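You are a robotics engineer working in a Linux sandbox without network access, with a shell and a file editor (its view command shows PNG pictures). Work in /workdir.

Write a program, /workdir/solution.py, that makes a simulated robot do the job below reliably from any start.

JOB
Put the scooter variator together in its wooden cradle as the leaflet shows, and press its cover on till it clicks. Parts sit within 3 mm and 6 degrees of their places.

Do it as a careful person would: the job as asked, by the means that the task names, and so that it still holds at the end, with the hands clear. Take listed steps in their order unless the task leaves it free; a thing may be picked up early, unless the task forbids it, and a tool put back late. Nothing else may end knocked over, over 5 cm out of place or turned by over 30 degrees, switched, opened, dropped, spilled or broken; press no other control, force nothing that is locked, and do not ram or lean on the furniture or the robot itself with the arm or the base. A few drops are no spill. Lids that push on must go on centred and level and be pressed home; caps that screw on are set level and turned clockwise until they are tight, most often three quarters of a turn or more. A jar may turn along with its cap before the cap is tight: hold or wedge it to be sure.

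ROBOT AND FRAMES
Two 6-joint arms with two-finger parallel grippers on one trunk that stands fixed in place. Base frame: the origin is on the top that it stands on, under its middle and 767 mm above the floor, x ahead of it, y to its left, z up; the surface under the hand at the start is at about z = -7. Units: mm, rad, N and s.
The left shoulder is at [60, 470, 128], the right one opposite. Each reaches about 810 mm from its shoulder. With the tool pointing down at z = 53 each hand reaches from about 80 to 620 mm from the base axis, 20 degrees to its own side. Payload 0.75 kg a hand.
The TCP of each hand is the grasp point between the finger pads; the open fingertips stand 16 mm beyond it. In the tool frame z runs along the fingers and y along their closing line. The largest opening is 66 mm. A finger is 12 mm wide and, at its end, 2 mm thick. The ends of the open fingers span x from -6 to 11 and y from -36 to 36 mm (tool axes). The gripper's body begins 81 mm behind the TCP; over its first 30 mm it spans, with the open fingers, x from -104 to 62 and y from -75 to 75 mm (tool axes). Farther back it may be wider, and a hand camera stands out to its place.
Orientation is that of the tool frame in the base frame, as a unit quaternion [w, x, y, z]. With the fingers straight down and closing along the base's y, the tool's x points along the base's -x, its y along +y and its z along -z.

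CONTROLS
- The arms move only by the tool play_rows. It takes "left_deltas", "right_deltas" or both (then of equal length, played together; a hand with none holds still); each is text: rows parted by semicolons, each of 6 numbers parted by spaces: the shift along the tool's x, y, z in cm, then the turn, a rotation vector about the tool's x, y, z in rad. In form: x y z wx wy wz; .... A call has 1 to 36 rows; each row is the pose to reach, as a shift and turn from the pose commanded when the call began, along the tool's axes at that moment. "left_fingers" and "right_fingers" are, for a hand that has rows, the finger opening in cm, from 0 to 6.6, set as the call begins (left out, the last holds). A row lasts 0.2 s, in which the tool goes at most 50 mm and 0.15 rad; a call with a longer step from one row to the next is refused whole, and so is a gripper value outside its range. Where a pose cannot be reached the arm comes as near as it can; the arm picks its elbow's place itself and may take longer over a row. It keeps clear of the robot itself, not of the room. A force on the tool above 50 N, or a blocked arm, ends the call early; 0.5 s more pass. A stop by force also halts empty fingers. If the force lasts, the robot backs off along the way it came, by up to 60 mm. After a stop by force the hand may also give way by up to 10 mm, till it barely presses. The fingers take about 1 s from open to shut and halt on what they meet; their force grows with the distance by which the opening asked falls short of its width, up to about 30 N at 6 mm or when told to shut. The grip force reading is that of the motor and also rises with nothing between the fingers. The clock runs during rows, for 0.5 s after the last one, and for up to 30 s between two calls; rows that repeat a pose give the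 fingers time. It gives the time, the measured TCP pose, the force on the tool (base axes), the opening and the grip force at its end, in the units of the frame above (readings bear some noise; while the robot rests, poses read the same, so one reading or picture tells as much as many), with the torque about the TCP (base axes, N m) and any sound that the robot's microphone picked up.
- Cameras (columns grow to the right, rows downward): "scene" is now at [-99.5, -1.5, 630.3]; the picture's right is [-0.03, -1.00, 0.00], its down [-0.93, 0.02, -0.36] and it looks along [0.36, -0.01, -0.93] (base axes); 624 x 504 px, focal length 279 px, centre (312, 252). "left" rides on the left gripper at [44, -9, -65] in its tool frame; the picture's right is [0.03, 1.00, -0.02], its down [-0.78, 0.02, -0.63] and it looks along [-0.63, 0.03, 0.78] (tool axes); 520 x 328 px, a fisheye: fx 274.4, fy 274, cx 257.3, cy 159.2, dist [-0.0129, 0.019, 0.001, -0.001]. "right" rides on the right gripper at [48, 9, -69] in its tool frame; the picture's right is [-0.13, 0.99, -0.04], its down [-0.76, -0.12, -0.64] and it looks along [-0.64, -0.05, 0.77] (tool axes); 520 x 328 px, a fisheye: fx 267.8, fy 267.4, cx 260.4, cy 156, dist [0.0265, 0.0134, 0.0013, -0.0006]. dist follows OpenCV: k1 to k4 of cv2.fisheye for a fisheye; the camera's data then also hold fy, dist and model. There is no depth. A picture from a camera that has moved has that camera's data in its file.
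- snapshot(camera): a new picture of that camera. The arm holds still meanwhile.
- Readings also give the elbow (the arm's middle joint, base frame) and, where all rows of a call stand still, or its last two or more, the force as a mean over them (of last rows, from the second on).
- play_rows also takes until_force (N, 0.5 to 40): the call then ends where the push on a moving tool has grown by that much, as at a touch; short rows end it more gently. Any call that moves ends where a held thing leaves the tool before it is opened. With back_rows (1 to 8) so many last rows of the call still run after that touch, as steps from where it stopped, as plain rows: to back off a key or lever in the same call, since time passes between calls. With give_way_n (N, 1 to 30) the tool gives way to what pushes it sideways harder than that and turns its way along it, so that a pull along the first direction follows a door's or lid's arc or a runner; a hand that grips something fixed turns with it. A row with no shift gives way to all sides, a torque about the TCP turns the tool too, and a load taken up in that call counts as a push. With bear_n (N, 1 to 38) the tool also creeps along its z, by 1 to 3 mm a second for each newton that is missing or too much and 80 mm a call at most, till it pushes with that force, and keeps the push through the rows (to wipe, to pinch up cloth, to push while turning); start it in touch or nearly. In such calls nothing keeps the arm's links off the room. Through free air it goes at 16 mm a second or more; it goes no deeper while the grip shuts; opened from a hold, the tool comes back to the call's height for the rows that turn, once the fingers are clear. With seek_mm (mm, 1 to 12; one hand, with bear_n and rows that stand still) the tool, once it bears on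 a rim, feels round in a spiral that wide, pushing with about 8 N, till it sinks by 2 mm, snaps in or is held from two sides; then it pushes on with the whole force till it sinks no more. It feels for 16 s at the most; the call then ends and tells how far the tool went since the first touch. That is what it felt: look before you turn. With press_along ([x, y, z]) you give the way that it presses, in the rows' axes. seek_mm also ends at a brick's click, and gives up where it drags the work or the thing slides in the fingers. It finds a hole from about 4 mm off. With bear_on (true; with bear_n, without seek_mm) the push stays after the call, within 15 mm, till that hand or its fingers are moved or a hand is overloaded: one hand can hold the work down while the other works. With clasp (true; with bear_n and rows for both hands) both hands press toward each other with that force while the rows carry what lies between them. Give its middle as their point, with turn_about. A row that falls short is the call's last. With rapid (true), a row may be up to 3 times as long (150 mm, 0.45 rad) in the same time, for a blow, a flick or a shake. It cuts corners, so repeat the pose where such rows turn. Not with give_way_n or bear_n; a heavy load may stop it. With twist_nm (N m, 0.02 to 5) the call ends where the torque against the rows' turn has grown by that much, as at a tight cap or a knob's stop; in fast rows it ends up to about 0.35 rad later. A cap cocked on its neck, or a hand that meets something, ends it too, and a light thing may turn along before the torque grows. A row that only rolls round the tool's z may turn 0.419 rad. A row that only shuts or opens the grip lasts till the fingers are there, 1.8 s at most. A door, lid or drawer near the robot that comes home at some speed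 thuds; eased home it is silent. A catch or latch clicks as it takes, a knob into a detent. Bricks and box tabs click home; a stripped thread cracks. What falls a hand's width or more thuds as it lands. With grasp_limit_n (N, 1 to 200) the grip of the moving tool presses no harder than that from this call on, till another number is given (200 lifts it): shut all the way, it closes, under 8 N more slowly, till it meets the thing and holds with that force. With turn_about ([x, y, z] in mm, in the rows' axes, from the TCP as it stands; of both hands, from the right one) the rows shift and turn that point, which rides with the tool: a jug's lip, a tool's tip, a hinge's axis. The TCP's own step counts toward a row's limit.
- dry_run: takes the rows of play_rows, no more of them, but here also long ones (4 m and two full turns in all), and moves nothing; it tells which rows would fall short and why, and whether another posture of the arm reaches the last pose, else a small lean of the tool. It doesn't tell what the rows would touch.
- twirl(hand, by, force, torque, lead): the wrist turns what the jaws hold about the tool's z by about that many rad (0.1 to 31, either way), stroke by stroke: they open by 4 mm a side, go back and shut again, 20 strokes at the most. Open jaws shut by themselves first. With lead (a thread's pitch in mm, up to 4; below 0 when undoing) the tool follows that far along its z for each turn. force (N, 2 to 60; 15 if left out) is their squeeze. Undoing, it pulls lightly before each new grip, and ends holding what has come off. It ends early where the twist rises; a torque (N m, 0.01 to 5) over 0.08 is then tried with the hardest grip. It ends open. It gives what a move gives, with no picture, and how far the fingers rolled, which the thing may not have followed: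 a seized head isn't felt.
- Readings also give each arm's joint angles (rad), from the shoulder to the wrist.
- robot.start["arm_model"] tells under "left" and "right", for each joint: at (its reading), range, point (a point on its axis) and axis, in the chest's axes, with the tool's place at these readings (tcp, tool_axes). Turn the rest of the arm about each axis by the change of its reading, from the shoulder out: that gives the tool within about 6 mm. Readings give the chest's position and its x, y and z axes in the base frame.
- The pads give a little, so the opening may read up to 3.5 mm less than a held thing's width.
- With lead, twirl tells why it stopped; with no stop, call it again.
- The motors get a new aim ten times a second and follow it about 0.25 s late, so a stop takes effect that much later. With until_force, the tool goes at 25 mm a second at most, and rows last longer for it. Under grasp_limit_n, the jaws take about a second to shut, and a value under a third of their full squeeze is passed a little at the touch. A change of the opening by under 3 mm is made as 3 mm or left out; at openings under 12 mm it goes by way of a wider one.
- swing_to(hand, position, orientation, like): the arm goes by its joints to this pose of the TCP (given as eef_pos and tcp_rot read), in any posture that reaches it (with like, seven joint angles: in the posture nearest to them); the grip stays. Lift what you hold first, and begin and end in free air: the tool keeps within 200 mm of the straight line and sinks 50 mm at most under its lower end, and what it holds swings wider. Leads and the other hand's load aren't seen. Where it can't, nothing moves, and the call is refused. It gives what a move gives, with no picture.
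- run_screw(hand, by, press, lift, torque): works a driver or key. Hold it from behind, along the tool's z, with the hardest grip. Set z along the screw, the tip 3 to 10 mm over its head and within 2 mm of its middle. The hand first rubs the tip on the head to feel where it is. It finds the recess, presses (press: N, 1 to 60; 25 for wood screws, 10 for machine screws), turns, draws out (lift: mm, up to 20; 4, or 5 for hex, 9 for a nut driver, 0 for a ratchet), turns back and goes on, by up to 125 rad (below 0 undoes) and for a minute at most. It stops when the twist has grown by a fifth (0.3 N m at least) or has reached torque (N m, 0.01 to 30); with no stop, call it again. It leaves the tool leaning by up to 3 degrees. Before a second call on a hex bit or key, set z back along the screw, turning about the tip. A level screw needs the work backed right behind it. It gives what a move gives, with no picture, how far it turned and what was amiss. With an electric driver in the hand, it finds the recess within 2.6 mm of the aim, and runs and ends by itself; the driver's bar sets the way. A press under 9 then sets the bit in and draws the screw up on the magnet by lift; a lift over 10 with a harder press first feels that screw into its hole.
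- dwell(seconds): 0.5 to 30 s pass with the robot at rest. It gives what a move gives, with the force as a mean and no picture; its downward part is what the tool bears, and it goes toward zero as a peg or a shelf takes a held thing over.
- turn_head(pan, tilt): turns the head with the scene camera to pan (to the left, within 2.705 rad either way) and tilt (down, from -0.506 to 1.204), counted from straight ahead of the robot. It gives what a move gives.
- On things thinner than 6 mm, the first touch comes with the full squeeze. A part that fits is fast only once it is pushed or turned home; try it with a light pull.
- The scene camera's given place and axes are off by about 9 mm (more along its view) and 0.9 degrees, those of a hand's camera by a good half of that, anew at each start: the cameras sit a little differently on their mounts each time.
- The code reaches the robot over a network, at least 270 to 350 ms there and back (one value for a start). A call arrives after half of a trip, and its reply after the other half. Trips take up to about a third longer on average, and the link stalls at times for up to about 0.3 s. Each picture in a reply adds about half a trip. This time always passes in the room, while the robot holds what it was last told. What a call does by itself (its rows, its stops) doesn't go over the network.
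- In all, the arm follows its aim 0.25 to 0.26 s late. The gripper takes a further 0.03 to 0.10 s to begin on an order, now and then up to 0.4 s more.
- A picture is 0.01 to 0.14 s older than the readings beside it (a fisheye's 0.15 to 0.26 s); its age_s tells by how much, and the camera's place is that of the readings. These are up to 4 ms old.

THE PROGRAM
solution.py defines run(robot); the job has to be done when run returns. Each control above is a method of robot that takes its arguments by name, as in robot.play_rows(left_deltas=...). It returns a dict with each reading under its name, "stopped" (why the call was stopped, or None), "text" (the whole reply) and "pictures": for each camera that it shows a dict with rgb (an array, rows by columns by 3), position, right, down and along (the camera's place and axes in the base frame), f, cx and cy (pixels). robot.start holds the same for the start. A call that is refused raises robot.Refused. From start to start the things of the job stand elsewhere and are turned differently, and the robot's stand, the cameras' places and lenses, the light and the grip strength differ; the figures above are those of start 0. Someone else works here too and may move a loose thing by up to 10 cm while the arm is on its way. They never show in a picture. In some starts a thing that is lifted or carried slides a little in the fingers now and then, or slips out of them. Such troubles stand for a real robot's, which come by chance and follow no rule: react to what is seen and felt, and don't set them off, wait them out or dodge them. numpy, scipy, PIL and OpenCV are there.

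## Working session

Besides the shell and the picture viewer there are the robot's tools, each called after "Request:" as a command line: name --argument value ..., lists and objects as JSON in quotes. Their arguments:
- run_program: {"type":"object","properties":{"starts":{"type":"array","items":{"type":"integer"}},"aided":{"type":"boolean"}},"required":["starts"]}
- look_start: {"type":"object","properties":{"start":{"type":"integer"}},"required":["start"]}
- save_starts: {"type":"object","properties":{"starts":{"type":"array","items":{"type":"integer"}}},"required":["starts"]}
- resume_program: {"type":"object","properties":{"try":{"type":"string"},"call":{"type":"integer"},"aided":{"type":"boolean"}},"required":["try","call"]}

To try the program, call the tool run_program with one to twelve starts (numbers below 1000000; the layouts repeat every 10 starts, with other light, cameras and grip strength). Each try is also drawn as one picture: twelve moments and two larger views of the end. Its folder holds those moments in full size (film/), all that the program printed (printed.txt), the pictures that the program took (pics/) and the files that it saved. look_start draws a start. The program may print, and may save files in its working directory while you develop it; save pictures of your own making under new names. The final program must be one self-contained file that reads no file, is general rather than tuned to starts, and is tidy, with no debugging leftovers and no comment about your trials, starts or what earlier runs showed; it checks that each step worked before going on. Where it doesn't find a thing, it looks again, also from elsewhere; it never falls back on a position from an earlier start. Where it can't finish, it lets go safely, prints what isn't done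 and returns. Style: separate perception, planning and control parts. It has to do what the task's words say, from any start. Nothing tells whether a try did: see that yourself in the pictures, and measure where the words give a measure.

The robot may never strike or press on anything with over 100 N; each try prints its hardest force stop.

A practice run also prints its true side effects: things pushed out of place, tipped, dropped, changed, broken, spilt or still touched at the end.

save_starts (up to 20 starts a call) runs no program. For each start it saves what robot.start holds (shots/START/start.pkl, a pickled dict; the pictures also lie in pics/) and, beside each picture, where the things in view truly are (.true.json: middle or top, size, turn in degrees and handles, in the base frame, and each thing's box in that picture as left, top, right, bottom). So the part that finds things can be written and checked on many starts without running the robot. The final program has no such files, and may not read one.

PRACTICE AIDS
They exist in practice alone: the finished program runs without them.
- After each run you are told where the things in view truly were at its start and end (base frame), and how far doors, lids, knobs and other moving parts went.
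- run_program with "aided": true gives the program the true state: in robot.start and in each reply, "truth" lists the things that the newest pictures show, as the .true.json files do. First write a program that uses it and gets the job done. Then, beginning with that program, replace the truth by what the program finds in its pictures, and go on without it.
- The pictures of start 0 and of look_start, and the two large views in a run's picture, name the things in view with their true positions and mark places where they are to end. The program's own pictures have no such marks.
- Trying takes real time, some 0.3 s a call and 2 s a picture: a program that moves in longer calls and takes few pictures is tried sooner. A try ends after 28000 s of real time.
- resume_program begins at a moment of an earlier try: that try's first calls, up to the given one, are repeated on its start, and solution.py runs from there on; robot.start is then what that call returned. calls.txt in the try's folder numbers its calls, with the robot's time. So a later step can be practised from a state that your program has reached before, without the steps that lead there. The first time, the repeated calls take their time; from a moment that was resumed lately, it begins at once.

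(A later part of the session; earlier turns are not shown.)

```bash
cd /workdir && cat src/00_head* src/10_geo* src/15_shapes*
```

```text
"""Assembles a scooter variator: six rollers, the ramp plate, three slide pieces and the cover.

The arms first survey the bench, and the survey pictures calibrate their joints and cameras.
Every part is then found by fitting its edge model to hand-camera pictures: where it lies,
how it sits in the fingers, and how it has come to rest in the pulley.

Units are mm, rad and N. Poses are 4 x 4 matrices, in the base frame unless named otherwise.
"""
import itertools
from contextlib import suppress
from dataclasses import dataclass, field
from functools import cache, cached_property

import cv2
import numpy as np
from scipy import ndimage
from scipy.optimize import least_squares
from scipy.spatial import ConvexHull
from scipy.spatial.transform import Rotation

HANDS = ("left", "right")
DEG = np.pi / 180
X, Y, Z = np.eye(3)


class Setback(Exception):
    """An attempt went wrong; it may be made again after a fresh look."""


class Unfinished(Exception):
    """A step of the job can't be completed."""


# ======================================================================================
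# Geometry
# ======================================================================================

def pose_of(rotation=np.eye(3), position=(0, 0, 0)):
    pose = np.eye(4)
    pose[:3, :3], pose[:3, 3] = rotation, position
    return pose


def shift(x=0.0, y=0.0, z=0.0):
    return pose_of(position=(x, y, z))


def turn(axis, angle):
    return pose_of(cv2.Rodrigues(np.asarray(axis, float) * angle)[0])


def twist(step):
    """The pose made of a shift step[:3] and a rotation vector step[3:6]."""
    return shift(*step[:3]) @ turn(step[3:6], 1.0)


def untwist(pose):
    return np.r_[pose[:3, 3], Rotation.from_matrix(pose[:3, :3]).as_rotvec()]


def inverse(pose):
    return pose_of(pose[:3, :3].T, -pose[:3, :3].T @ pose[:3, 3])


def apply(pose, points):
    return np.asarray(points, float) @ pose[:3, :3].T + pose[:3, 3]


def length(vectors):
    return np.linalg.norm(vectors, axis=-1)


def unit(vectors):
    return vectors / (length(vectors)[..., None] + 1e-12)


def wrap(angle, period=2 * np.pi):
    return (angle + period / 2) % period - period / 2


def heading(vector):
    return np.arctan2(vector[1], vector[0])


def angle_between(a, b):
    return np.arccos(np.clip(unit(a) @ unit(b), -1, 1))


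def grid(*axes):
    """All combinations of the given values, one to a row."""
    return np.stack(np.meshgrid(*axes, indexing="ij"), -1).reshape(-1, len(axes)).astype(float)


class Chain:
    """Kinematics of one arm: waist, shoulder, elbow and a spherical wrist."""

    def __init__(self, start, hand):
        model = start["arm_model"][hand]
        self.used = [k for k, axis in enumerate(model["axis"]) if any(axis)]
        to_zero, points, axes = np.eye(4), [], []
        for k in self.used:
            point, axis = np.array(model["point"][k]), unit(np.array(model["axis"][k]))
            points.append(apply(to_zero, point))
            axes.append(to_zero[:3, :3] @ axis)
            to_zero = to_zero @ shift(*point) @ turn(axis, -model["at"][k]) @ shift(*-point)
        self.signs = np.sign(np.sum(axes, axis=1))
        self.low, self.high = np.sort(np.array(model["range"])[self.used].T * self.signs, axis=0)
        chest = np.round(start["chest position"])
        self.shoulder = chest + points[1]
        self.upper = (points[2] - points[1]) * (1, 0, 1)
        self.fore = length(points[4] - points[2])
        self.hand = length(apply(to_zero, model["tcp"]) - points[4])
        axes = Rotation.from_matrix(np.transpose(model["tool_axes"])).as_matrix()
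        self.start_pose = pose_of(axes, chest + model["tcp"])

    def forward(self, joints):
        a = joints
        elbow = shift(*self.shoulder) @ turn(Z, a[0]) @ turn(Y, a[1]) @ shift(*self.upper)
        wrist = elbow @ turn(Y, a[2]) @ shift(z=self.fore)
        return wrist @ turn(Z, a[3]) @ turn(Y, a[4]) @ turn(Z, a[5]) @ shift(z=self.hand)

    def solve(self, pose):
        """Joint angles for a tool pose, elbow up; a pose too far away stretches the arm."""
        wrist = pose[:3, 3] - self.hand * pose[:3, 2] - self.shoulder
        upper, crook = length(self.upper), np.arctan2(self.upper[0], self.upper[2])
        cosine = (wrist @ wrist - upper ** 2 - self.fore ** 2) / (2 * upper * self.fore)
        bend = np.arccos(np.clip(cosine, -1, 1))
        inner = np.arctan2(self.fore * np.sin(bend), upper + self.fore * np.cos(bend))
        waist, lift = heading(wrist), np.arctan2(length(wrist[:2]), wrist[2]) - inner - crook
        m = (turn(Z, waist) @ turn(Y, lift + bend + crook))[:3, :3].T @ pose[:3, :3]
        return np.array([waist, lift, bend + crook, np.arctan2(m[1, 2], m[0, 2]),
                         np.arccos(np.clip(m[2, 2], -1, 1)), np.arctan2(m[2, 1], -m[2, 0])])

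    def room(self, joints):
        """The angle left to the nearest joint limit or singular posture."""
        return min(*(joints - self.low), *(self.high - joints), joints[2] - 0.4, joints[4] - 0.2)


# ======================================================================================
# Models of the parts and the hand
#
# Edges are arrays with a point and its tangent in each row. Bulk is a list of rough blocks
# for the hands to keep off. The sizes are nominal: one scale factor, measured on the
# pulley, applies to all parts.
# ======================================================================================

SKIN = 0.2      # solids are this much smaller than their edges, so as not to hide them


def lines(*corners, spacing=0.8):
    """Edge samples along a chain of straight lines."""
    rows = []
    for a, b in itertools.pairwise(np.array(corners, float)):
        count = max(1, round(length(b - a) / spacing))
        rows += [np.r_[a + (b - a) * (k + 1) / (count + 1), unit(b - a)] for k in range(count)]
    return np.array(rows)


def ring(radius, z, count, start=0.0, end=2 * np.pi):
    """Edge samples along an arc about the z axis."""
    angles = start + (np.arange(count) + 0.5) / count * (end - start)
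    cos, sin, flat = np.cos(angles), np.sin(angles), np.zeros(count)
    return np.c_[radius * cos, radius * sin, flat + z, -sin, cos, flat]


def flanks(eye, radius, bottom, top):
    """The two outlines of a cylinder about the z axis, as seen from eye."""
    spread = np.arccos(min(1.0, radius / (length(eye[:2]) + 1e-9)))
    edge = lines((radius, 0, bottom), (radius, 0, top))
    return np.vstack([turned(edge, turn(Z, heading(eye) + side * spread)) for side in (1, -1)])


def turned(edges, pose):
    return apply(pose, edges.reshape(-1, 3)).reshape(-1, 6)


def around(edges, count):
    return np.vstack([turned(edges, turn(Z, 2 * np.pi * k / count)) for k in range(count)])


def mirrored(*edges):
    return np.vstack([*edges, np.vstack(edges) * (1, -1, 1, 1, -1, 1)])


def sector(points, count):
    """Radius, then x and |y| within the nearest of count equal sectors, then z."""
    radius = np.hypot(points[..., 0], points[..., 1])
    angle = wrap(np.arctan2(points[..., 1], points[..., 0]), 2 * np.pi / count)
    return radius, radius * np.cos(angle), np.abs(radius * np.sin(angle)), points[..., 2]


def within(values, low, high):
    return (values > low + SKIN) & (values < high - SKIN)


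def block(half_x, half_y, bottom, top, pose=np.eye(4), rounding=0.0, bore=-np.inf):
    half = np.array([half_x, half_y, (top - bottom) / 2])
    return inverse(pose @ shift(z=(bottom + top) / 2)), half, rounding, bore


def drum(radius, bottom, top, pose=np.eye(4), bore=-np.inf):
    return block(0, 0, bottom, top, pose, radius, bore)


def spun(period, step, *poses):
    """The given poses, each turned about z in steps (degrees)."""
    return [turn(Z, angle * DEG) @ pose for pose in poses for angle in np.arange(0, period, step)]


def leanings(most, step):
    """Turns that lean the z axis every way, about a step apart (degrees)."""
    return [pose for lean in np.arange(0, most + 1, step)
            for pose in spun(360, 360 / max(1, round(360 * np.sin(lean * DEG) / step)), turn(Y, lean * DEG))]


class Shape:
    """What has only bulk; the parts add their edges and tell which points they hide."""

    def __init__(self, *bulk):
        self.bulk = bulk or getattr(self, "bulk", ())

    def outlines(self, eye):
        return np.zeros((0, 6))

    def contains(self, points):
        return np.zeros(points.shape[:-1], bool)

    def uprightness(self, pose):
        return pose[2, 2]


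class Board(Shape):
    """Origin in the middle of the top, x toward the leaflet."""
    half_x, half_y, thickness = 109.5, 267.0, 10.0
    grooves, groove_half = np.array([(-0.85, 162, 0), (-57.8, 162, 0)]), 68.0      # each between two rails
    bulk = [block(half_x, half_y, -thickness, 0),
            *[block(2.2, 68, 0, 3, shift(*groove + x * X)) for groove in grooves for x in (-9, 9)]]

    @cached_property
    def edges(self):
        x, y = self.half_x, self.half_y
        return mirrored(lines((-x, 0, 0), (-x, y, 0), (x, y, 0), (x, 0, 0), spacing=5))


class Pulley(Shape):
    """Origin on the top of the hub, x toward one of the three guide ribs."""
    name = "pulley"
    bore, hub, rim_inner, rim_outer, rim_top = 9.67, 15.8, 45.16, 47.73, 2.13
    wedge_top, channel = -6.8, 8.7
    rib_inner, rib_outer, rib_half, rib_top, rib_ridge = 36.6, 45.2, 1.85, 9.6, 0.9
    cradle_inner, cradle_outer, cradle_top = 51.28, 61.0, -17.26
    height = 30.7
    count, girth, rests = 1, cradle_outer, spun(120, 6, shift(z=height))
    bulk = [drum(cradle_outer, -height, cradle_top), drum(cradle_inner, cradle_top, -10),
            drum(rim_inner, -20, wedge_top), drum(hub, -20, 0),
            drum(rim_outer + 0.5, cradle_top, rim_top, bore=rim_inner),
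            *[block(4.5, 1.8, 0, 10.2, pose=turn(Z, k * 120 * DEG) @ shift(41)) for k in range(3)]]

    @cached_property
    def edges(self):
        wedge = turned(mirrored(lines((18, self.channel, self.wedge_top),
                                      (42, self.channel, self.wedge_top), spacing=2)), turn(Z, 30 * DEG))
        rib = mirrored(lines((self.rib_inner, self.rib_half, -6), (self.rib_inner, self.rib_half, 7.5)),
                       lines((self.rib_outer, self.rib_half, 3), (self.rib_outer, self.rib_half, 7.5)),
                       lines((37.5, self.rib_ridge, self.rib_top), (44, self.rib_ridge, self.rib_top)))
        return np.vstack([ring(self.bore, 0, 48), ring(self.hub, 0, 60), around(wedge, 6), around(rib, 3),
                          ring(self.rim_inner, self.rim_top, 96), ring(self.rim_outer, self.rim_top, 96),
                          ring(self.cradle_inner, self.cradle_top, 96)])

    def outlines(self, eye):
        return flanks(eye, self.hub, -6, 0)

    def contains(self, points):
        r, x, y, z = sector(points, 3)
        across = sector(apply(turn(Z, 30 * DEG), points), 6)[2]
        return (within(r, self.bore, self.hub) & (z < -SKIN)
                | within(r, self.rim_inner, self.rim_outer) & (z < self.rim_top - SKIN)
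                | within(x, self.rib_inner, self.rib_outer) & (y < self.rib_half - SKIN) & (z < 8.5)
                | (r < self.rim_inner) & (across > self.channel) & (z < self.wedge_top - SKIN)
                | within(r, self.rim_inner, self.cradle_outer) & (z < self.cradle_top - SKIN))


class Roller(Shape):
    """Origin in the middle, y along the axis."""
    name = "roller"
    radius, half, bevel, core = 8.65, 6.8, 0.55, 6.2
    to_axis = turn(X, -90 * DEG)
    count, girth, rests = 6, 7.5, spun(180, 15, shift(z=radius)) + [shift(z=half) @ to_axis]
    bulk = [drum(radius, -half, half, to_axis)]
    seats, play = spun(360, 60, turn(Z, 30 * DEG) @ shift(24.7, 0, -9)), (2.0, 4.5)
    twins = spun(360, 180, *[turn(Y, angle * DEG) for angle in range(0, 360, 12)])
    tumbles = [pose @ turn(X, -90 * DEG) for pose in leanings(90, 22.5)]
    grips = [(Y, 2 * half, -2.5), *[(turn(Y, angle * DEG)[:3, 0], 17.3, 3.0) for angle in range(0, 180, 36)]]
    shallow_grip = (Y, 2 * half, -4.5)

    def uprightness(self, pose):
        return -abs(pose[2, 1])

    def tint(self, colours):
        return colours[..., :2].min(-1) - colours[..., 2]

    @cached_property
    def edges(self):
        face = np.vstack([ring(self.radius - self.bevel / 2, self.half - self.bevel / 2, 48),
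                          ring(self.core, self.half, 24)])
        return mirrored(turned(face, self.to_axis))

    def outlines(self, eye):
        return turned(flanks(apply(inverse(self.to_axis), eye), self.radius, -5.5, 5.5), self.to_axis)

    def contains(self, points):
        radial = np.hypot(points[..., 0], points[..., 2]) - self.radius
        axial = np.abs(points[..., 1]) - self.half
        return (radial < -SKIN) & (axial < -SKIN) & (radial + axial < -self.bevel - SKIN)


class Plate(Shape):
    """Origin in the middle of the underside, x toward one of the three notches."""
    name = "ramp plate"
    radius, thickness, notch_floor, notch_half = 44.3, 2.0, 33.0, 5.66
    bore, hub, hub_shoulder, hub_face, height, fillet = 6.16, 13.1, 10.2, 12.3, 11.5, 16.2
    count, girth, rests = 1, radius, spun(120, 6, shift(z=10), shift())
    bulk = [drum(radius, 0, thickness), drum(hub, 0, height)]
    seats, play, twins = [shift()], (1.0, 2.5), spun(360, 120, shift())
    pinch, grips = 7.4, [(pose[:3, 0], 26.2, 1.4) for pose in spun(180, 15, shift())]

    @cached_property
    def edges(self):
        gap, top = np.arcsin(self.notch_half / self.radius), self.thickness
        notch = mirrored(lines((self.notch_floor, 0, top), (self.notch_floor, self.notch_half, top),
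                               (self.radius - 0.5, self.notch_half, top), spacing=0.6))
        rim = [ring(self.radius, z, 36, gap, 120 * DEG - gap) for z in (0, top)]
        return np.vstack([around(np.vstack([notch, *rim]), 3), ring(self.bore, self.height, 36),
                          ring(self.hub_face, self.height, 30), ring(self.fillet, top, 30)])

    def outlines(self, eye):
        return flanks(eye, self.hub, 5, self.hub_shoulder)

    def contains(self, points):
        r, x, y, z = sector(points, 3)
        notch = (x > self.notch_floor - SKIN) & (y < self.notch_half + SKIN)
        return ((r < self.radius - SKIN) & within(z, 0, self.thickness) & ~notch
                | (r < self.hub - SKIN) & within(z, 0, self.height))


class Slide(Shape):
    """A U-shaped head on a narrower stem. Origin in the middle, z to the head, x out of the slot."""
    name = "slide piece"
    half_x, half_y, half_z = 6.2, 7.35, 7.24
    shoulder, stem_back, stem_half, slot_floor, slot_half, bevel = -1.5, -4.3, 5.55, -1.06, 1.94, 1.0
    count, girth = 3, 7.5
    rests = spun(360, 15, shift(z=half_z), shift(z=half_z) @ turn(Y, np.pi),
                  shift(z=half_x) @ turn(Y, np.pi / 2), shift(z=half_x) @ turn(Y, -np.pi / 2),
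                  shift(z=half_y) @ turn(X, np.pi / 2), shift(z=half_y) @ turn(X, -np.pi / 2))
    bulk = [block(half_x, half_y, -half_z, half_z)]
    seats, play, twins = spun(360, 120, shift(37.3, 0, 3.4)), (1.5, 4.5), [shift()]
    tumbles = [lean @ spin for lean in leanings(180, 30) for spin in spun(360, 30, shift())]
    pinch, grips = 2.9, [(Y, 2 * half_y, 1.4), (X, 2 * half_x, 1.4), (Z, 2 * half_z, 1.4)]

    def tint(self, colours):
        return colours.min(-1)

    @cached_property
    def edges(self):
        x, y, z, slot = self.half_x, self.half_y, self.half_z, self.slot_half
        neck, back, stem, bevel = self.shoulder, self.stem_back, self.stem_half, self.bevel
        posts = [(-x, y, neck, z), (x, y, neck, z), (x, slot, 1 - z, z),
                 (back, stem, 1 - z, neck), (x, stem, 1 - z, neck)]
        return mirrored(
            lines((-x, 0, z), (-x, y, z), (x, y, z), (x, slot, z),
                  (self.slot_floor, slot, z), (self.slot_floor, 0, z)),
            lines((-x, 0, neck), (-x, y, neck), (x, y, neck), (x, stem, neck),
                  (back, stem, neck), (back, 0, neck)),
            lines((back + bevel, 0, -z), (back + bevel, stem - bevel, -z), (x, stem - bevel, -z),
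                  (x, slot, -z), (self.slot_floor, slot, -z), (self.slot_floor, 0, -z)),
            *[lines((a, b, low), (a, b, high)) for a, b, low, high in posts])

    def contains(self, points):
        x, y, z = points[..., 0], np.abs(points[..., 1]), points[..., 2]
        head = (x > SKIN - self.half_x) & (y < self.half_y - SKIN) & (z > self.shoulder + SKIN)
        stem = (x > self.stem_back + self.bevel) & (y < self.stem_half - self.bevel)
        slot = (x > self.slot_floor - SKIN) & (y < self.slot_half + SKIN)
        return (head | stem) & ~slot & (x < self.half_x - SKIN) & within(z, -self.half_z, self.half_z)


class Cover(Shape):
    """Origin in the middle of the skirt's lower edge."""
    name = "cover"
    neck_inner, neck, height, roof, roof_radius = 16.75, 18.0, 28.7, 19.25, 45.56
    wall, wall_top, skirt, skirt_top, radius = 46.7, 18.0, 49.2, 8.9, 49.5
    count, girth, rests = 1, 48.0, [shift()]
    bulk = [drum(radius, 0, roof), drum(neck, 0, height)]
    seats, play, twins = [shift(z=-4.6)], (2.6, 3.0), spun(360, 15, shift())
    pinch, grips = 23.2, [(pose[:3, 0], 36.0, 1.4) for pose in spun(180, 15, shift())]

    @cached_property
    def edges(self):
        return np.vstack([ring(self.neck_inner, self.height, 60), ring(self.neck, self.roof, 40),
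                          ring(self.roof_radius, self.roof, 90), ring(self.skirt, self.skirt_top, 60),
                          ring(self.wall, self.wall_top, 60), ring(self.radius, 0, 90)])

    def outlines(self, eye):
        return flanks(eye, self.neck, self.roof + 1, self.height - 1)

    def contains(self, points):
        r, z = np.hypot(points[..., 0], points[..., 1]), points[..., 2]
        return ((r < self.neck - SKIN) & within(z, 0, self.height)
                | (r < self.wall - SKIN) & within(z, 0, self.roof)
                | (r < self.skirt - SKIN) & within(z, 0, self.skirt_top))


class Fingers(Shape):
    """Two wedges that meet at their tips, in the tool frame."""
    tips = np.array([3.3, 0.25, 16.0])

    def __init__(self, opening):
        super().__init__()
        self.half = opening / 2

    def section(self, depth):
        """The corners of the finger on the +y side, this far behind its tip."""
        bulge = np.interp(depth, (0, 55, 62, 70, 80), (0, 0, 4, 5, 1))
        back, front = -2 - 0.39 * depth, 8.5 + 0.27 * depth + bulge
        inner, outer = self.half + 0.11 * depth, self.half + min(1.8 + 0.47 * depth, 31)
        return np.array([(x, y, self.tips[2] - depth) for x, y in
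                         ((back, inner), (front, inner), (front, outer), (back, outer))])

    @cached_property
    def edges(self):
        outline = np.vstack([lines((-19.72, 5.05, -34.57), (-1.62, 0, 15.43), spacing=2),
                             lines((-0.5, 0, 15.43), (7, 0, 15.43), spacing=0.5),
                             lines((8.42, 2.24, 14.43), (13.0, 12.41, -8.57), spacing=1)])
        return mirrored(outline + (0, self.half, 0, 0, 0, 0)) + (0, self.tips[1], 0, 0, 0, 0)

    @cached_property
    def surface(self):
        """Points all over the hand: fingers, finger rail, the two cameras and the wrist."""
        rims = [lines(*self.section(depth), self.section(depth)[0], spacing=3 + depth / 4)[:, :3]
                for depth in (0, 5, 10, 16, 24, 36, 50, 70)]
        corners = [self.section(depth) for depth in (0, 3, 6, 10, 15, 20, 28, 36, 46, 58, 70)]
        blocks = [grid((-25, 0, 25), (50, 75), (-66, -95)), grid((38, 64), (0, 24), (-60, -92)),
                  grid((-107, -85, -60), (0, 24), (-92,)), grid((-117,), (0, 24), (-120,)),
                  grid((-80, -40, 0, 40), (0, 40), (-140,)), grid((-45, 0, 45), (0, 45), (-180, -230))]
        side = np.vstack([*rims, *corners, *blocks])
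        return np.vstack([side, side * (1, -1, 1)])


BOARD, PULLEY, ROLLER, PLATE, SLIDE, COVER = Board(), Pulley(), Roller(), Plate(), Slide(), Cover()
ORDER = ROLLER, PLATE, SLIDE, COVER         # the leaflet's order of assembly
STAND = Shape(drum(38, -10, 0))             # the wooden disc under the ramp plate


@dataclass(eq=False)
class Thing:
    """A shape at a pose; match tells how well its edges were borne out, from 0 to 1."""
    shape: object
    pose: np.ndarray
    scale: float = 1.0
    match: float = 0.0
    evidence: float = 0.0

    @property
    def position(self):
        return self.pose[:3, 3]

    def at(self, pose):
        return Thing(self.shape, pose, self.scale)

    def to_base(self, points):
        return apply(self.pose, np.asarray(points, float) * self.scale)

    def to_own(self, points):
        return apply(inverse(self.pose), points) / self.scale

    def contains(self, points):
        return self.shape.contains(self.to_own(points))

    def distance(self, points):
        """How far points are from the thing's bulk; below zero inside it."""
        own, nearest = self.to_own(points), np.inf
        for to_block, half, rounding, bore in self.shape.bulk:
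            over = np.abs(apply(to_block, own)) - half
            beside = length(np.maximum(over[..., :2], 0)) + np.minimum(over[..., :2].max(-1), 0) - rounding
            beside = np.maximum(beside, bore - length(over[..., :2]))
            outside = np.hypot(np.maximum(beside, 0), np.maximum(over[..., 2], 0))
            nearest = np.minimum(nearest, outside + np.minimum(np.maximum(beside, over[..., 2]), 0))
        return nearest * self.scale
```

```bash
cd /workdir && cat src/70_job*
```

```text
# ======================================================================================
# Control: the job
# ======================================================================================

class Job:
    def __init__(self, robot):
        self.robot, self.bench, self.move = robot, None, None
        self.arms = {hand: Arm(robot, hand) for hand in HANDS}
        self.arm, self.surveys, self.setbacks = self.arms["left"], 0, 0

    @property
    def planner(self):
        rigs = sorted((arm.rig for arm in self.arms.values()), key=lambda rig: rig is not self.arm.rig)
        return Planner(rigs, self.bench, self.setbacks)

    @property
    def clicked(self):
        return any(arm.heard_click for arm in self.arms.values())

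    # ---- getting about

    def travel(self, goal, opening=None):
        arm = self.arm
        route = plan_route(arm.rig, self.bench, arm.pose, goal, max(arm.opening, opening or 0), arm.load)
        if route is None:
            raise Setback(f"the {arm.hand} hand found no free way")
        arm.follow(route, opening)

    def park(self):
        self.travel(parking_pose(self.arm.rig), WIDE)

    def use(self, hand):
        if hand != self.arm.hand:
            self.park()
            self.arm = self.arms[hand]

    # ---- looking

    def look_from(self, poses):
        views = []
        for pose in poses:
            with suppress(Setback):
                self.travel(pose, WIDE)
                views.append(self.arm.look())
        return views

    def look_at(self, point, nearest=135):
        """Three views of a point; the hand that is at work takes them unless it is too far off."""
        if length(point - self.arm.chain.shoulder) > 620:
            self.use(min(HANDS, key=lambda hand: length(point - self.arms[hand].chain.shoulder)))
        nearest += 10 * (self.setbacks % 3)
        views = self.look_from(plan_looks(self.arm.rig, self.bench, self.arm.pose, point, nearest))
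        if len(views) < 2:
            raise Setback(f"the {self.arm.hand} hand found no place to look from")
        return views

    def survey(self):
        views = []
        for hand in reversed(HANDS):
            self.use(hand)
            views += self.look_from(plan_survey(self.arm.rig, self.bench, self.surveys))
        self.surveys += 1
        return views

    def sight_board(self):
        """Finds the board roughly with the head camera; if need be with the hands aside and the head turned."""
        picture = self.robot.start["pictures"]["scene"]
        for pan, tilt in ((0.0, 1.2), (0.0, 0.9), (0.4, 1.1), (-0.4, 1.1), (0.0, 1.05)):
            if board := find_board([View(picture)], 5.0):
                return board
            for arm in self.arms.values():
                arm.follow(straight(arm.pose, parking_pose(arm.rig), 30))
            self.robot.turn_head(pan=pan, tilt=tilt)
            picture = self.robot.snapshot(camera="scene")["pictures"]["scene"]
        raise Unfinished("the parts board was not found")

    def prepare(self):
        """Calibrates the arms and finds the board, the pulley and the parts."""
        for arm in self.arms.values():
            arm.anchor()
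        bench = self.bench = Bench(self.sight_board(), [arm.chain.shoulder for arm in self.arms.values()])
        views = []
        while bench.pulley is None:
            try:
                views += self.survey()
                calibrate(views, bench)
                bench.board = measure_board(bench, views)
                bench.pulley = find_pulley(bench, views)
            except Setback as setback:
                if self.note(setback) > 2:
                    raise Unfinished(setback) from None
        take_stock(bench, views)
        LOG('prepared',len(bench.loose),'scale %.3f'%bench.pulley.scale)

    def search(self, shape):
        """Looks the whole bench over again."""
        views = self.survey()
        self.bench.move_board(measure_board(self.bench, views))
        take_stock(self.bench, views)
        if self.bench.missing(shape) > 0:
            self.review(shape)

    def review(self, shape):
        """Checks the pulley, and the parts of one shape in it."""
        views = self.look_at(self.bench.pulley.position)
        if not (shape is COVER and track_cover(self.bench, views)):
            track_pulley(self.bench, views)
        check_seats(self.bench, shape, views)
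        LOG('  review',len(self.bench.fitted),TRUTH(shape.name));SHOW('review',views[-1],self.bench.pulley,*self.bench.fitted[::-1])

    def examine(self, part):
        """Takes a close look at a loose part, to learn on which face it lies."""
        bench = self.bench
        bench.loose.remove(part)
        ground = np.r_[part.position[:2], bench.level(part.position)]
        views = self.look_at(part.position)
        part = locate(part.shape, part.scale, ground, views, bench.others(part), 10)
        LOG('  examined',bench.board.to_own(part.position),part.pose[2,:3],'%.2f'%part.match);SHOW('examined',views[-1],part)
        if part.match < FOUND:
            raise Setback(f"the {part.shape.name} is not where it was expected")
        bench.loose.append(part)
        return part

    # ---- handling parts

    def grip(self, move):
        """Takes a last look from above, and shuts the fingers on the part."""
        self.use(move.rig.hand)
        arm, bench, self.move = self.arm, self.bench, move
        self.travel(shift(z=HOVER) @ move.grasp, move.opening)
        views, near = [arm.look()], bench.others(move.part)
        part = sweep([move.part], views, level_offsets(5, 1), 1.0, near)[0]
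        part = fit(part, views, (2, 2, 0.3, 0, 0, 0.1), blockers=near)
        LOG('  hover',untwist(inverse(move.part.pose)@part.pose)*K6,'%.2f'%part.match);SHOW('hover',views[0],part)
        bench.forget(move.part)
        if part.match < min(SURE, 0.8 * move.part.match):
            raise Setback(f"the {part.shape.name} is no longer where it was")
        grasp = part.pose @ inverse(move.part.pose) @ move.grasp
        arm.follow(straight(arm.pose, shift(z=18) @ grasp, 7))
        arm.creep(Fingers.tips, tips_of(grasp), 3.5)
        arm.set_fingers(0)
        LOG('  grip %.1f'%(arm.opening-move.width),untwist(inverse(grasp)@arm.pose)*K6)
        if not -3.5 < arm.opening - move.width < 1.5:
            raise Setback(f"the fingers missed the {part.shape.name}")
        hold = inverse(grasp) @ part.pose
        hold[[0, 2], 3] = apply(inverse(arm.pose), part.position)[[0, 2]]
        arm.load = part.at(hold)

    def carry(self, goal, height):
        self.arm.rise(20)
        self.travel(shift(z=height) @ goal @ inverse(self.arm.load.pose))

    def let_go(self):
        arm = self.arm
        arm.load = None
        if arm.opening < WIDE - 4:
            arm.set_fingers(arm.opening + 4)
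        if (height := self.bench.pulley.position[2] + 45 - tips_of(arm.pose)[2]) > 5:
            arm.rise(min(height, 35))

    def lay_down(self, goal):
        """Sets the held part down until it touches."""
        self.carry(goal, 20)
        arm = self.arm
        arm.creep(arm.load.position, goal[:3, 3] - 1.5 * Z, 3.5)
        self.bench.loose.insert(0, arm.load.at(goal))
        SHOW('laid',arm.look(),arm.load.at(arm.pose@arm.load.pose))
        self.let_go()

    def work_loose(self, move):
        """Rocks a wedged roller out from between the rails, like a cork, and lays it on them."""
        self.grip(move)
        arm = self.arm
        pose = shift(z=6) @ arm.pose
        for _ in range(4):
            arm.follow(plan_rocking(arm.rig, self.bench, pose, arm.load.at(pose @ arm.load.pose)))
            SHOW('rocked',arm.look(),arm.load.at(arm.pose@arm.load.pose))
            if arm.burden() < 4.5:
                self.lay_down(move.goal)
                return self.review(ROLLER)
        arm.creep(arm.load.position, move.part.position)
        self.let_go()
        raise Setback("a roller is stuck between the rails")

    def line_up(self, seat):
        """Looks at the held part and the pulley under it, and squares the part with its seat."""
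        arm, bench = self.arm, self.bench
        view = arm.look()
        held = sight_load(arm.load, view)
        pulley = fit(bench.pulley, [view], (1, 1, 0.1, 0, 0, 0.01), blockers=[held, *bench.fitted])
        LOG('  held',(held.position-apply(arm.pose,arm.load.position))@arm.pose[:3,:3],untwist(inverse(arm.pose)@held.pose@inverse(arm.load.pose))[3:]/DEG,'%.2f'%held.match,'pulley',(pulley.position-bench.pulley.position)[:2],'%.2f'%(untwist(inverse(bench.pulley.pose)@pulley.pose)[5]/DEG),'%.2f'%pulley.match);SHOW('held',view,held,pulley,*bench.fitted)
        if held.match < FOUND:
            raise Setback(f"the {held.shape.name} has shifted in the fingers")
        if held.shape.count > 1:        # the large parts hide the pulley
            if pulley.match < FOUND:
                raise Setback("the pulley is no longer where it was")
            seat = pulley.pose @ inverse(bench.pulley.pose) @ seat
        arm.load = held.at(inverse(arm.pose) @ held.pose)
        arm.follow(straight(arm.pose, shift(z=HOVER - 7) @ seat @ inverse(arm.load.pose), 5))
        return seat

    def lower(self, goal):
        """Lowers the held part into its seat; where it catches, it is lifted and tried a little aside."""
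        arm = self.arm
        for aside in 0.7 * np.array([0 * X, -X, X, Y, -Y]):
            seat = self.line_up(goal)
            left = arm.creep(arm.load.position, apply(seat, aside))
            LOG('  down left %.1f'%left,REL(self.bench.pulley,arm.load.at(arm.pose@arm.load.pose)));SHOW('down',arm.look(),arm.load.at(arm.pose@arm.load.pose),self.bench.pulley,*self.bench.fitted)
            if left < 3:
                return
            arm.rise(max(5, HOVER - left))
        raise Setback(f"the {arm.load.shape.name} doesn't go into its seat")

    def hook(self, goal):
        """Lowers the cover aslant and draws its low side up to the pulley's rim, which centres it."""
        arm, middle = self.arm, goal[:3, 3] + 8.5 * Z
        outward, low_side, _ = arm.axes
        self.line_up(shift(*middle + 1.5 * low_side) @ turn(outward, -6 * DEG) @ pose_of(goal[:3, :3]))
        left = arm.creep(arm.load.position, middle + 1.5 * low_side)
        arm.sidle(arm.load.position, middle - 1.2 * low_side)
        LOG('  down left %.1f'%left,REL(self.bench.pulley,arm.load.at(arm.pose@arm.load.pose)));SHOW('down',arm.look(),arm.load.at(arm.pose@arm.load.pose),self.bench.pulley,*self.bench.fitted)

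    def insert(self, move):
        self.grip(move)
        self.carry(move.goal, HOVER)
        (self.hook if move.part.shape is COVER else self.lower)(move.goal)
        self.bench.fitted.append(move.part.at(move.goal))
        self.let_go()
        self.review(move.part.shape)

    # ---- the steps

    def advance(self, shape):
        """Brings a loose part into its seat, or a step nearer to that."""
        bench = self.bench
        parts = [part for part in bench.loose if part.shape is shape]
        if not parts:
            return self.search(shape)
        part = min(parts, key=lambda part: (not bench.on_pulley(part), bench.wedges(part)))
        if not part.match or shape is SLIDE and not bench.on_pulley(part):
            part = self.examine(part)
        if bench.wedges(part) and (move := self.planner.unwedging(part)):
            LOG('unwedge',bench.board.to_own(part.position),DESCRIBE(move))
            self.work_loose(move)
        elif not bench.wedges(part) and (move := self.planner.fitting(part)):
            LOG('insert',shape.name,bench.board.to_own(part.position),DESCRIBE(move))
            if move.rig is not self.arm.rig or not bench.fitted:
                seat = inverse(bench.pulley.pose) @ move.goal
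                self.use(move.rig.hand)
                track_pulley(bench, self.look_at(bench.pulley.position))
                move.goal = bench.pulley.pose @ seat
            self.insert(move)
        elif not bench.wedges(part) and (move := self.planner.turning(part)):
            LOG('turn',shape.name,bench.board.to_own(part.position),DESCRIBE(move),bench.board.to_own(move.goal[:3,3]),move.goal[2,:3])
            self.grip(move)
            self.lay_down(move.goal)
        else:
            bench.forget(part)
            raise Setback(f"no hand can take hold of a {shape.name}")

    def press_cover(self, shape):
        """Takes the seated cover by its neck and pushes it straight down till it clicks."""
        if self.bench.free_seats(shape):
            return self.advance(shape)
        cover = self.bench.fitted[-1]
        if not (move := self.planner.transfer(cover, [cover.pose])):
            raise Setback("no hand can press the cover")
        self.grip(move)
        self.bench.fitted.append(cover)
        self.arm.load = None
        self.arm.press()
        self.let_go()
        self.review(shape)
        if not self.clicked:
            raise Setback("the cover has not clicked")

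    def recover(self, shape):
        """Puts back what the hand holds, and looks afresh at the pulley and the place of the setback."""
        spot = tips_of(self.arm.pose)
        if self.arm.load and self.arm.opening > 8:
            self.lay_down(self.move.part.pose)
        else:
            self.let_go()
        self.review(shape)
        if self.bench.missing(shape) > 0:
            spot[2] = self.bench.level(spot)
            with suppress(Setback):
                take_stock(self.bench, self.look_at(spot, 190), spot)
            LOG('  looked round; missing',self.bench.missing(shape))

    def note(self, setback):
        LOG('SETBACK',setback)
        self.setbacks += 1
        return self.setbacks

    def persist(self, step, shape, done):
        """Repeats a step until it is done, recovering from setbacks."""
        trouble = None
        for _ in range(8 + 4 * shape.count):
            try:
                if trouble:
                    self.recover(shape)
                trouble = None
                CHECKPOINT(self)
                if done():
                    return
                step(shape)
            except Setback as setback:
                trouble = setback
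                self.note(setback)
        raise Unfinished(trouble or f"a {shape.name} was not found or would not stay in its seat")

    def assemble(self):
        if self.bench is None: #DEV
         self.prepare()
        for shape in ORDER:
            self.persist(self.advance, shape, lambda: not self.bench.free_seats(shape))
        self.persist(self.press_cover, COVER, lambda: self.clicked and not self.bench.free_seats(COVER))

    def withdraw(self):
        """Sets down what is held and takes the hand clear."""
        with suppress(Setback):
            if self.arm.load:
                self.lay_down(self.move.part.pose)
        with suppress(Setback):
            if self.arm.load:
                self.arm.creep(Fingers.tips, np.r_[tips_of(self.arm.pose)[:2], self.bench.table], 5)
        with suppress(Setback):
            if self.move:
                self.let_go()
        with suppress(Setback):
            if self.bench:
                self.park()

    def left_to_do(self):
        counts = {shape: len(self.bench.free_seats(shape)) if self.move else shape.count for shape in ORDER}
        steps = [f"fit {count} x {shape.name}" for shape, count in counts.items() if count]
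        return ", ".join(steps + ["press the cover on"] * (not self.clicked))


def run(robot):
    job = RESUME(robot)
    try:
        job.assemble()
        print("The variator is together, and its cover has clicked.")
    except (Unfinished, robot.Refused) as reason:
        print(f"Stopped, as {reason}. Not done: {job.left_to_do()}.")
    finally:
        job.withdraw()
```

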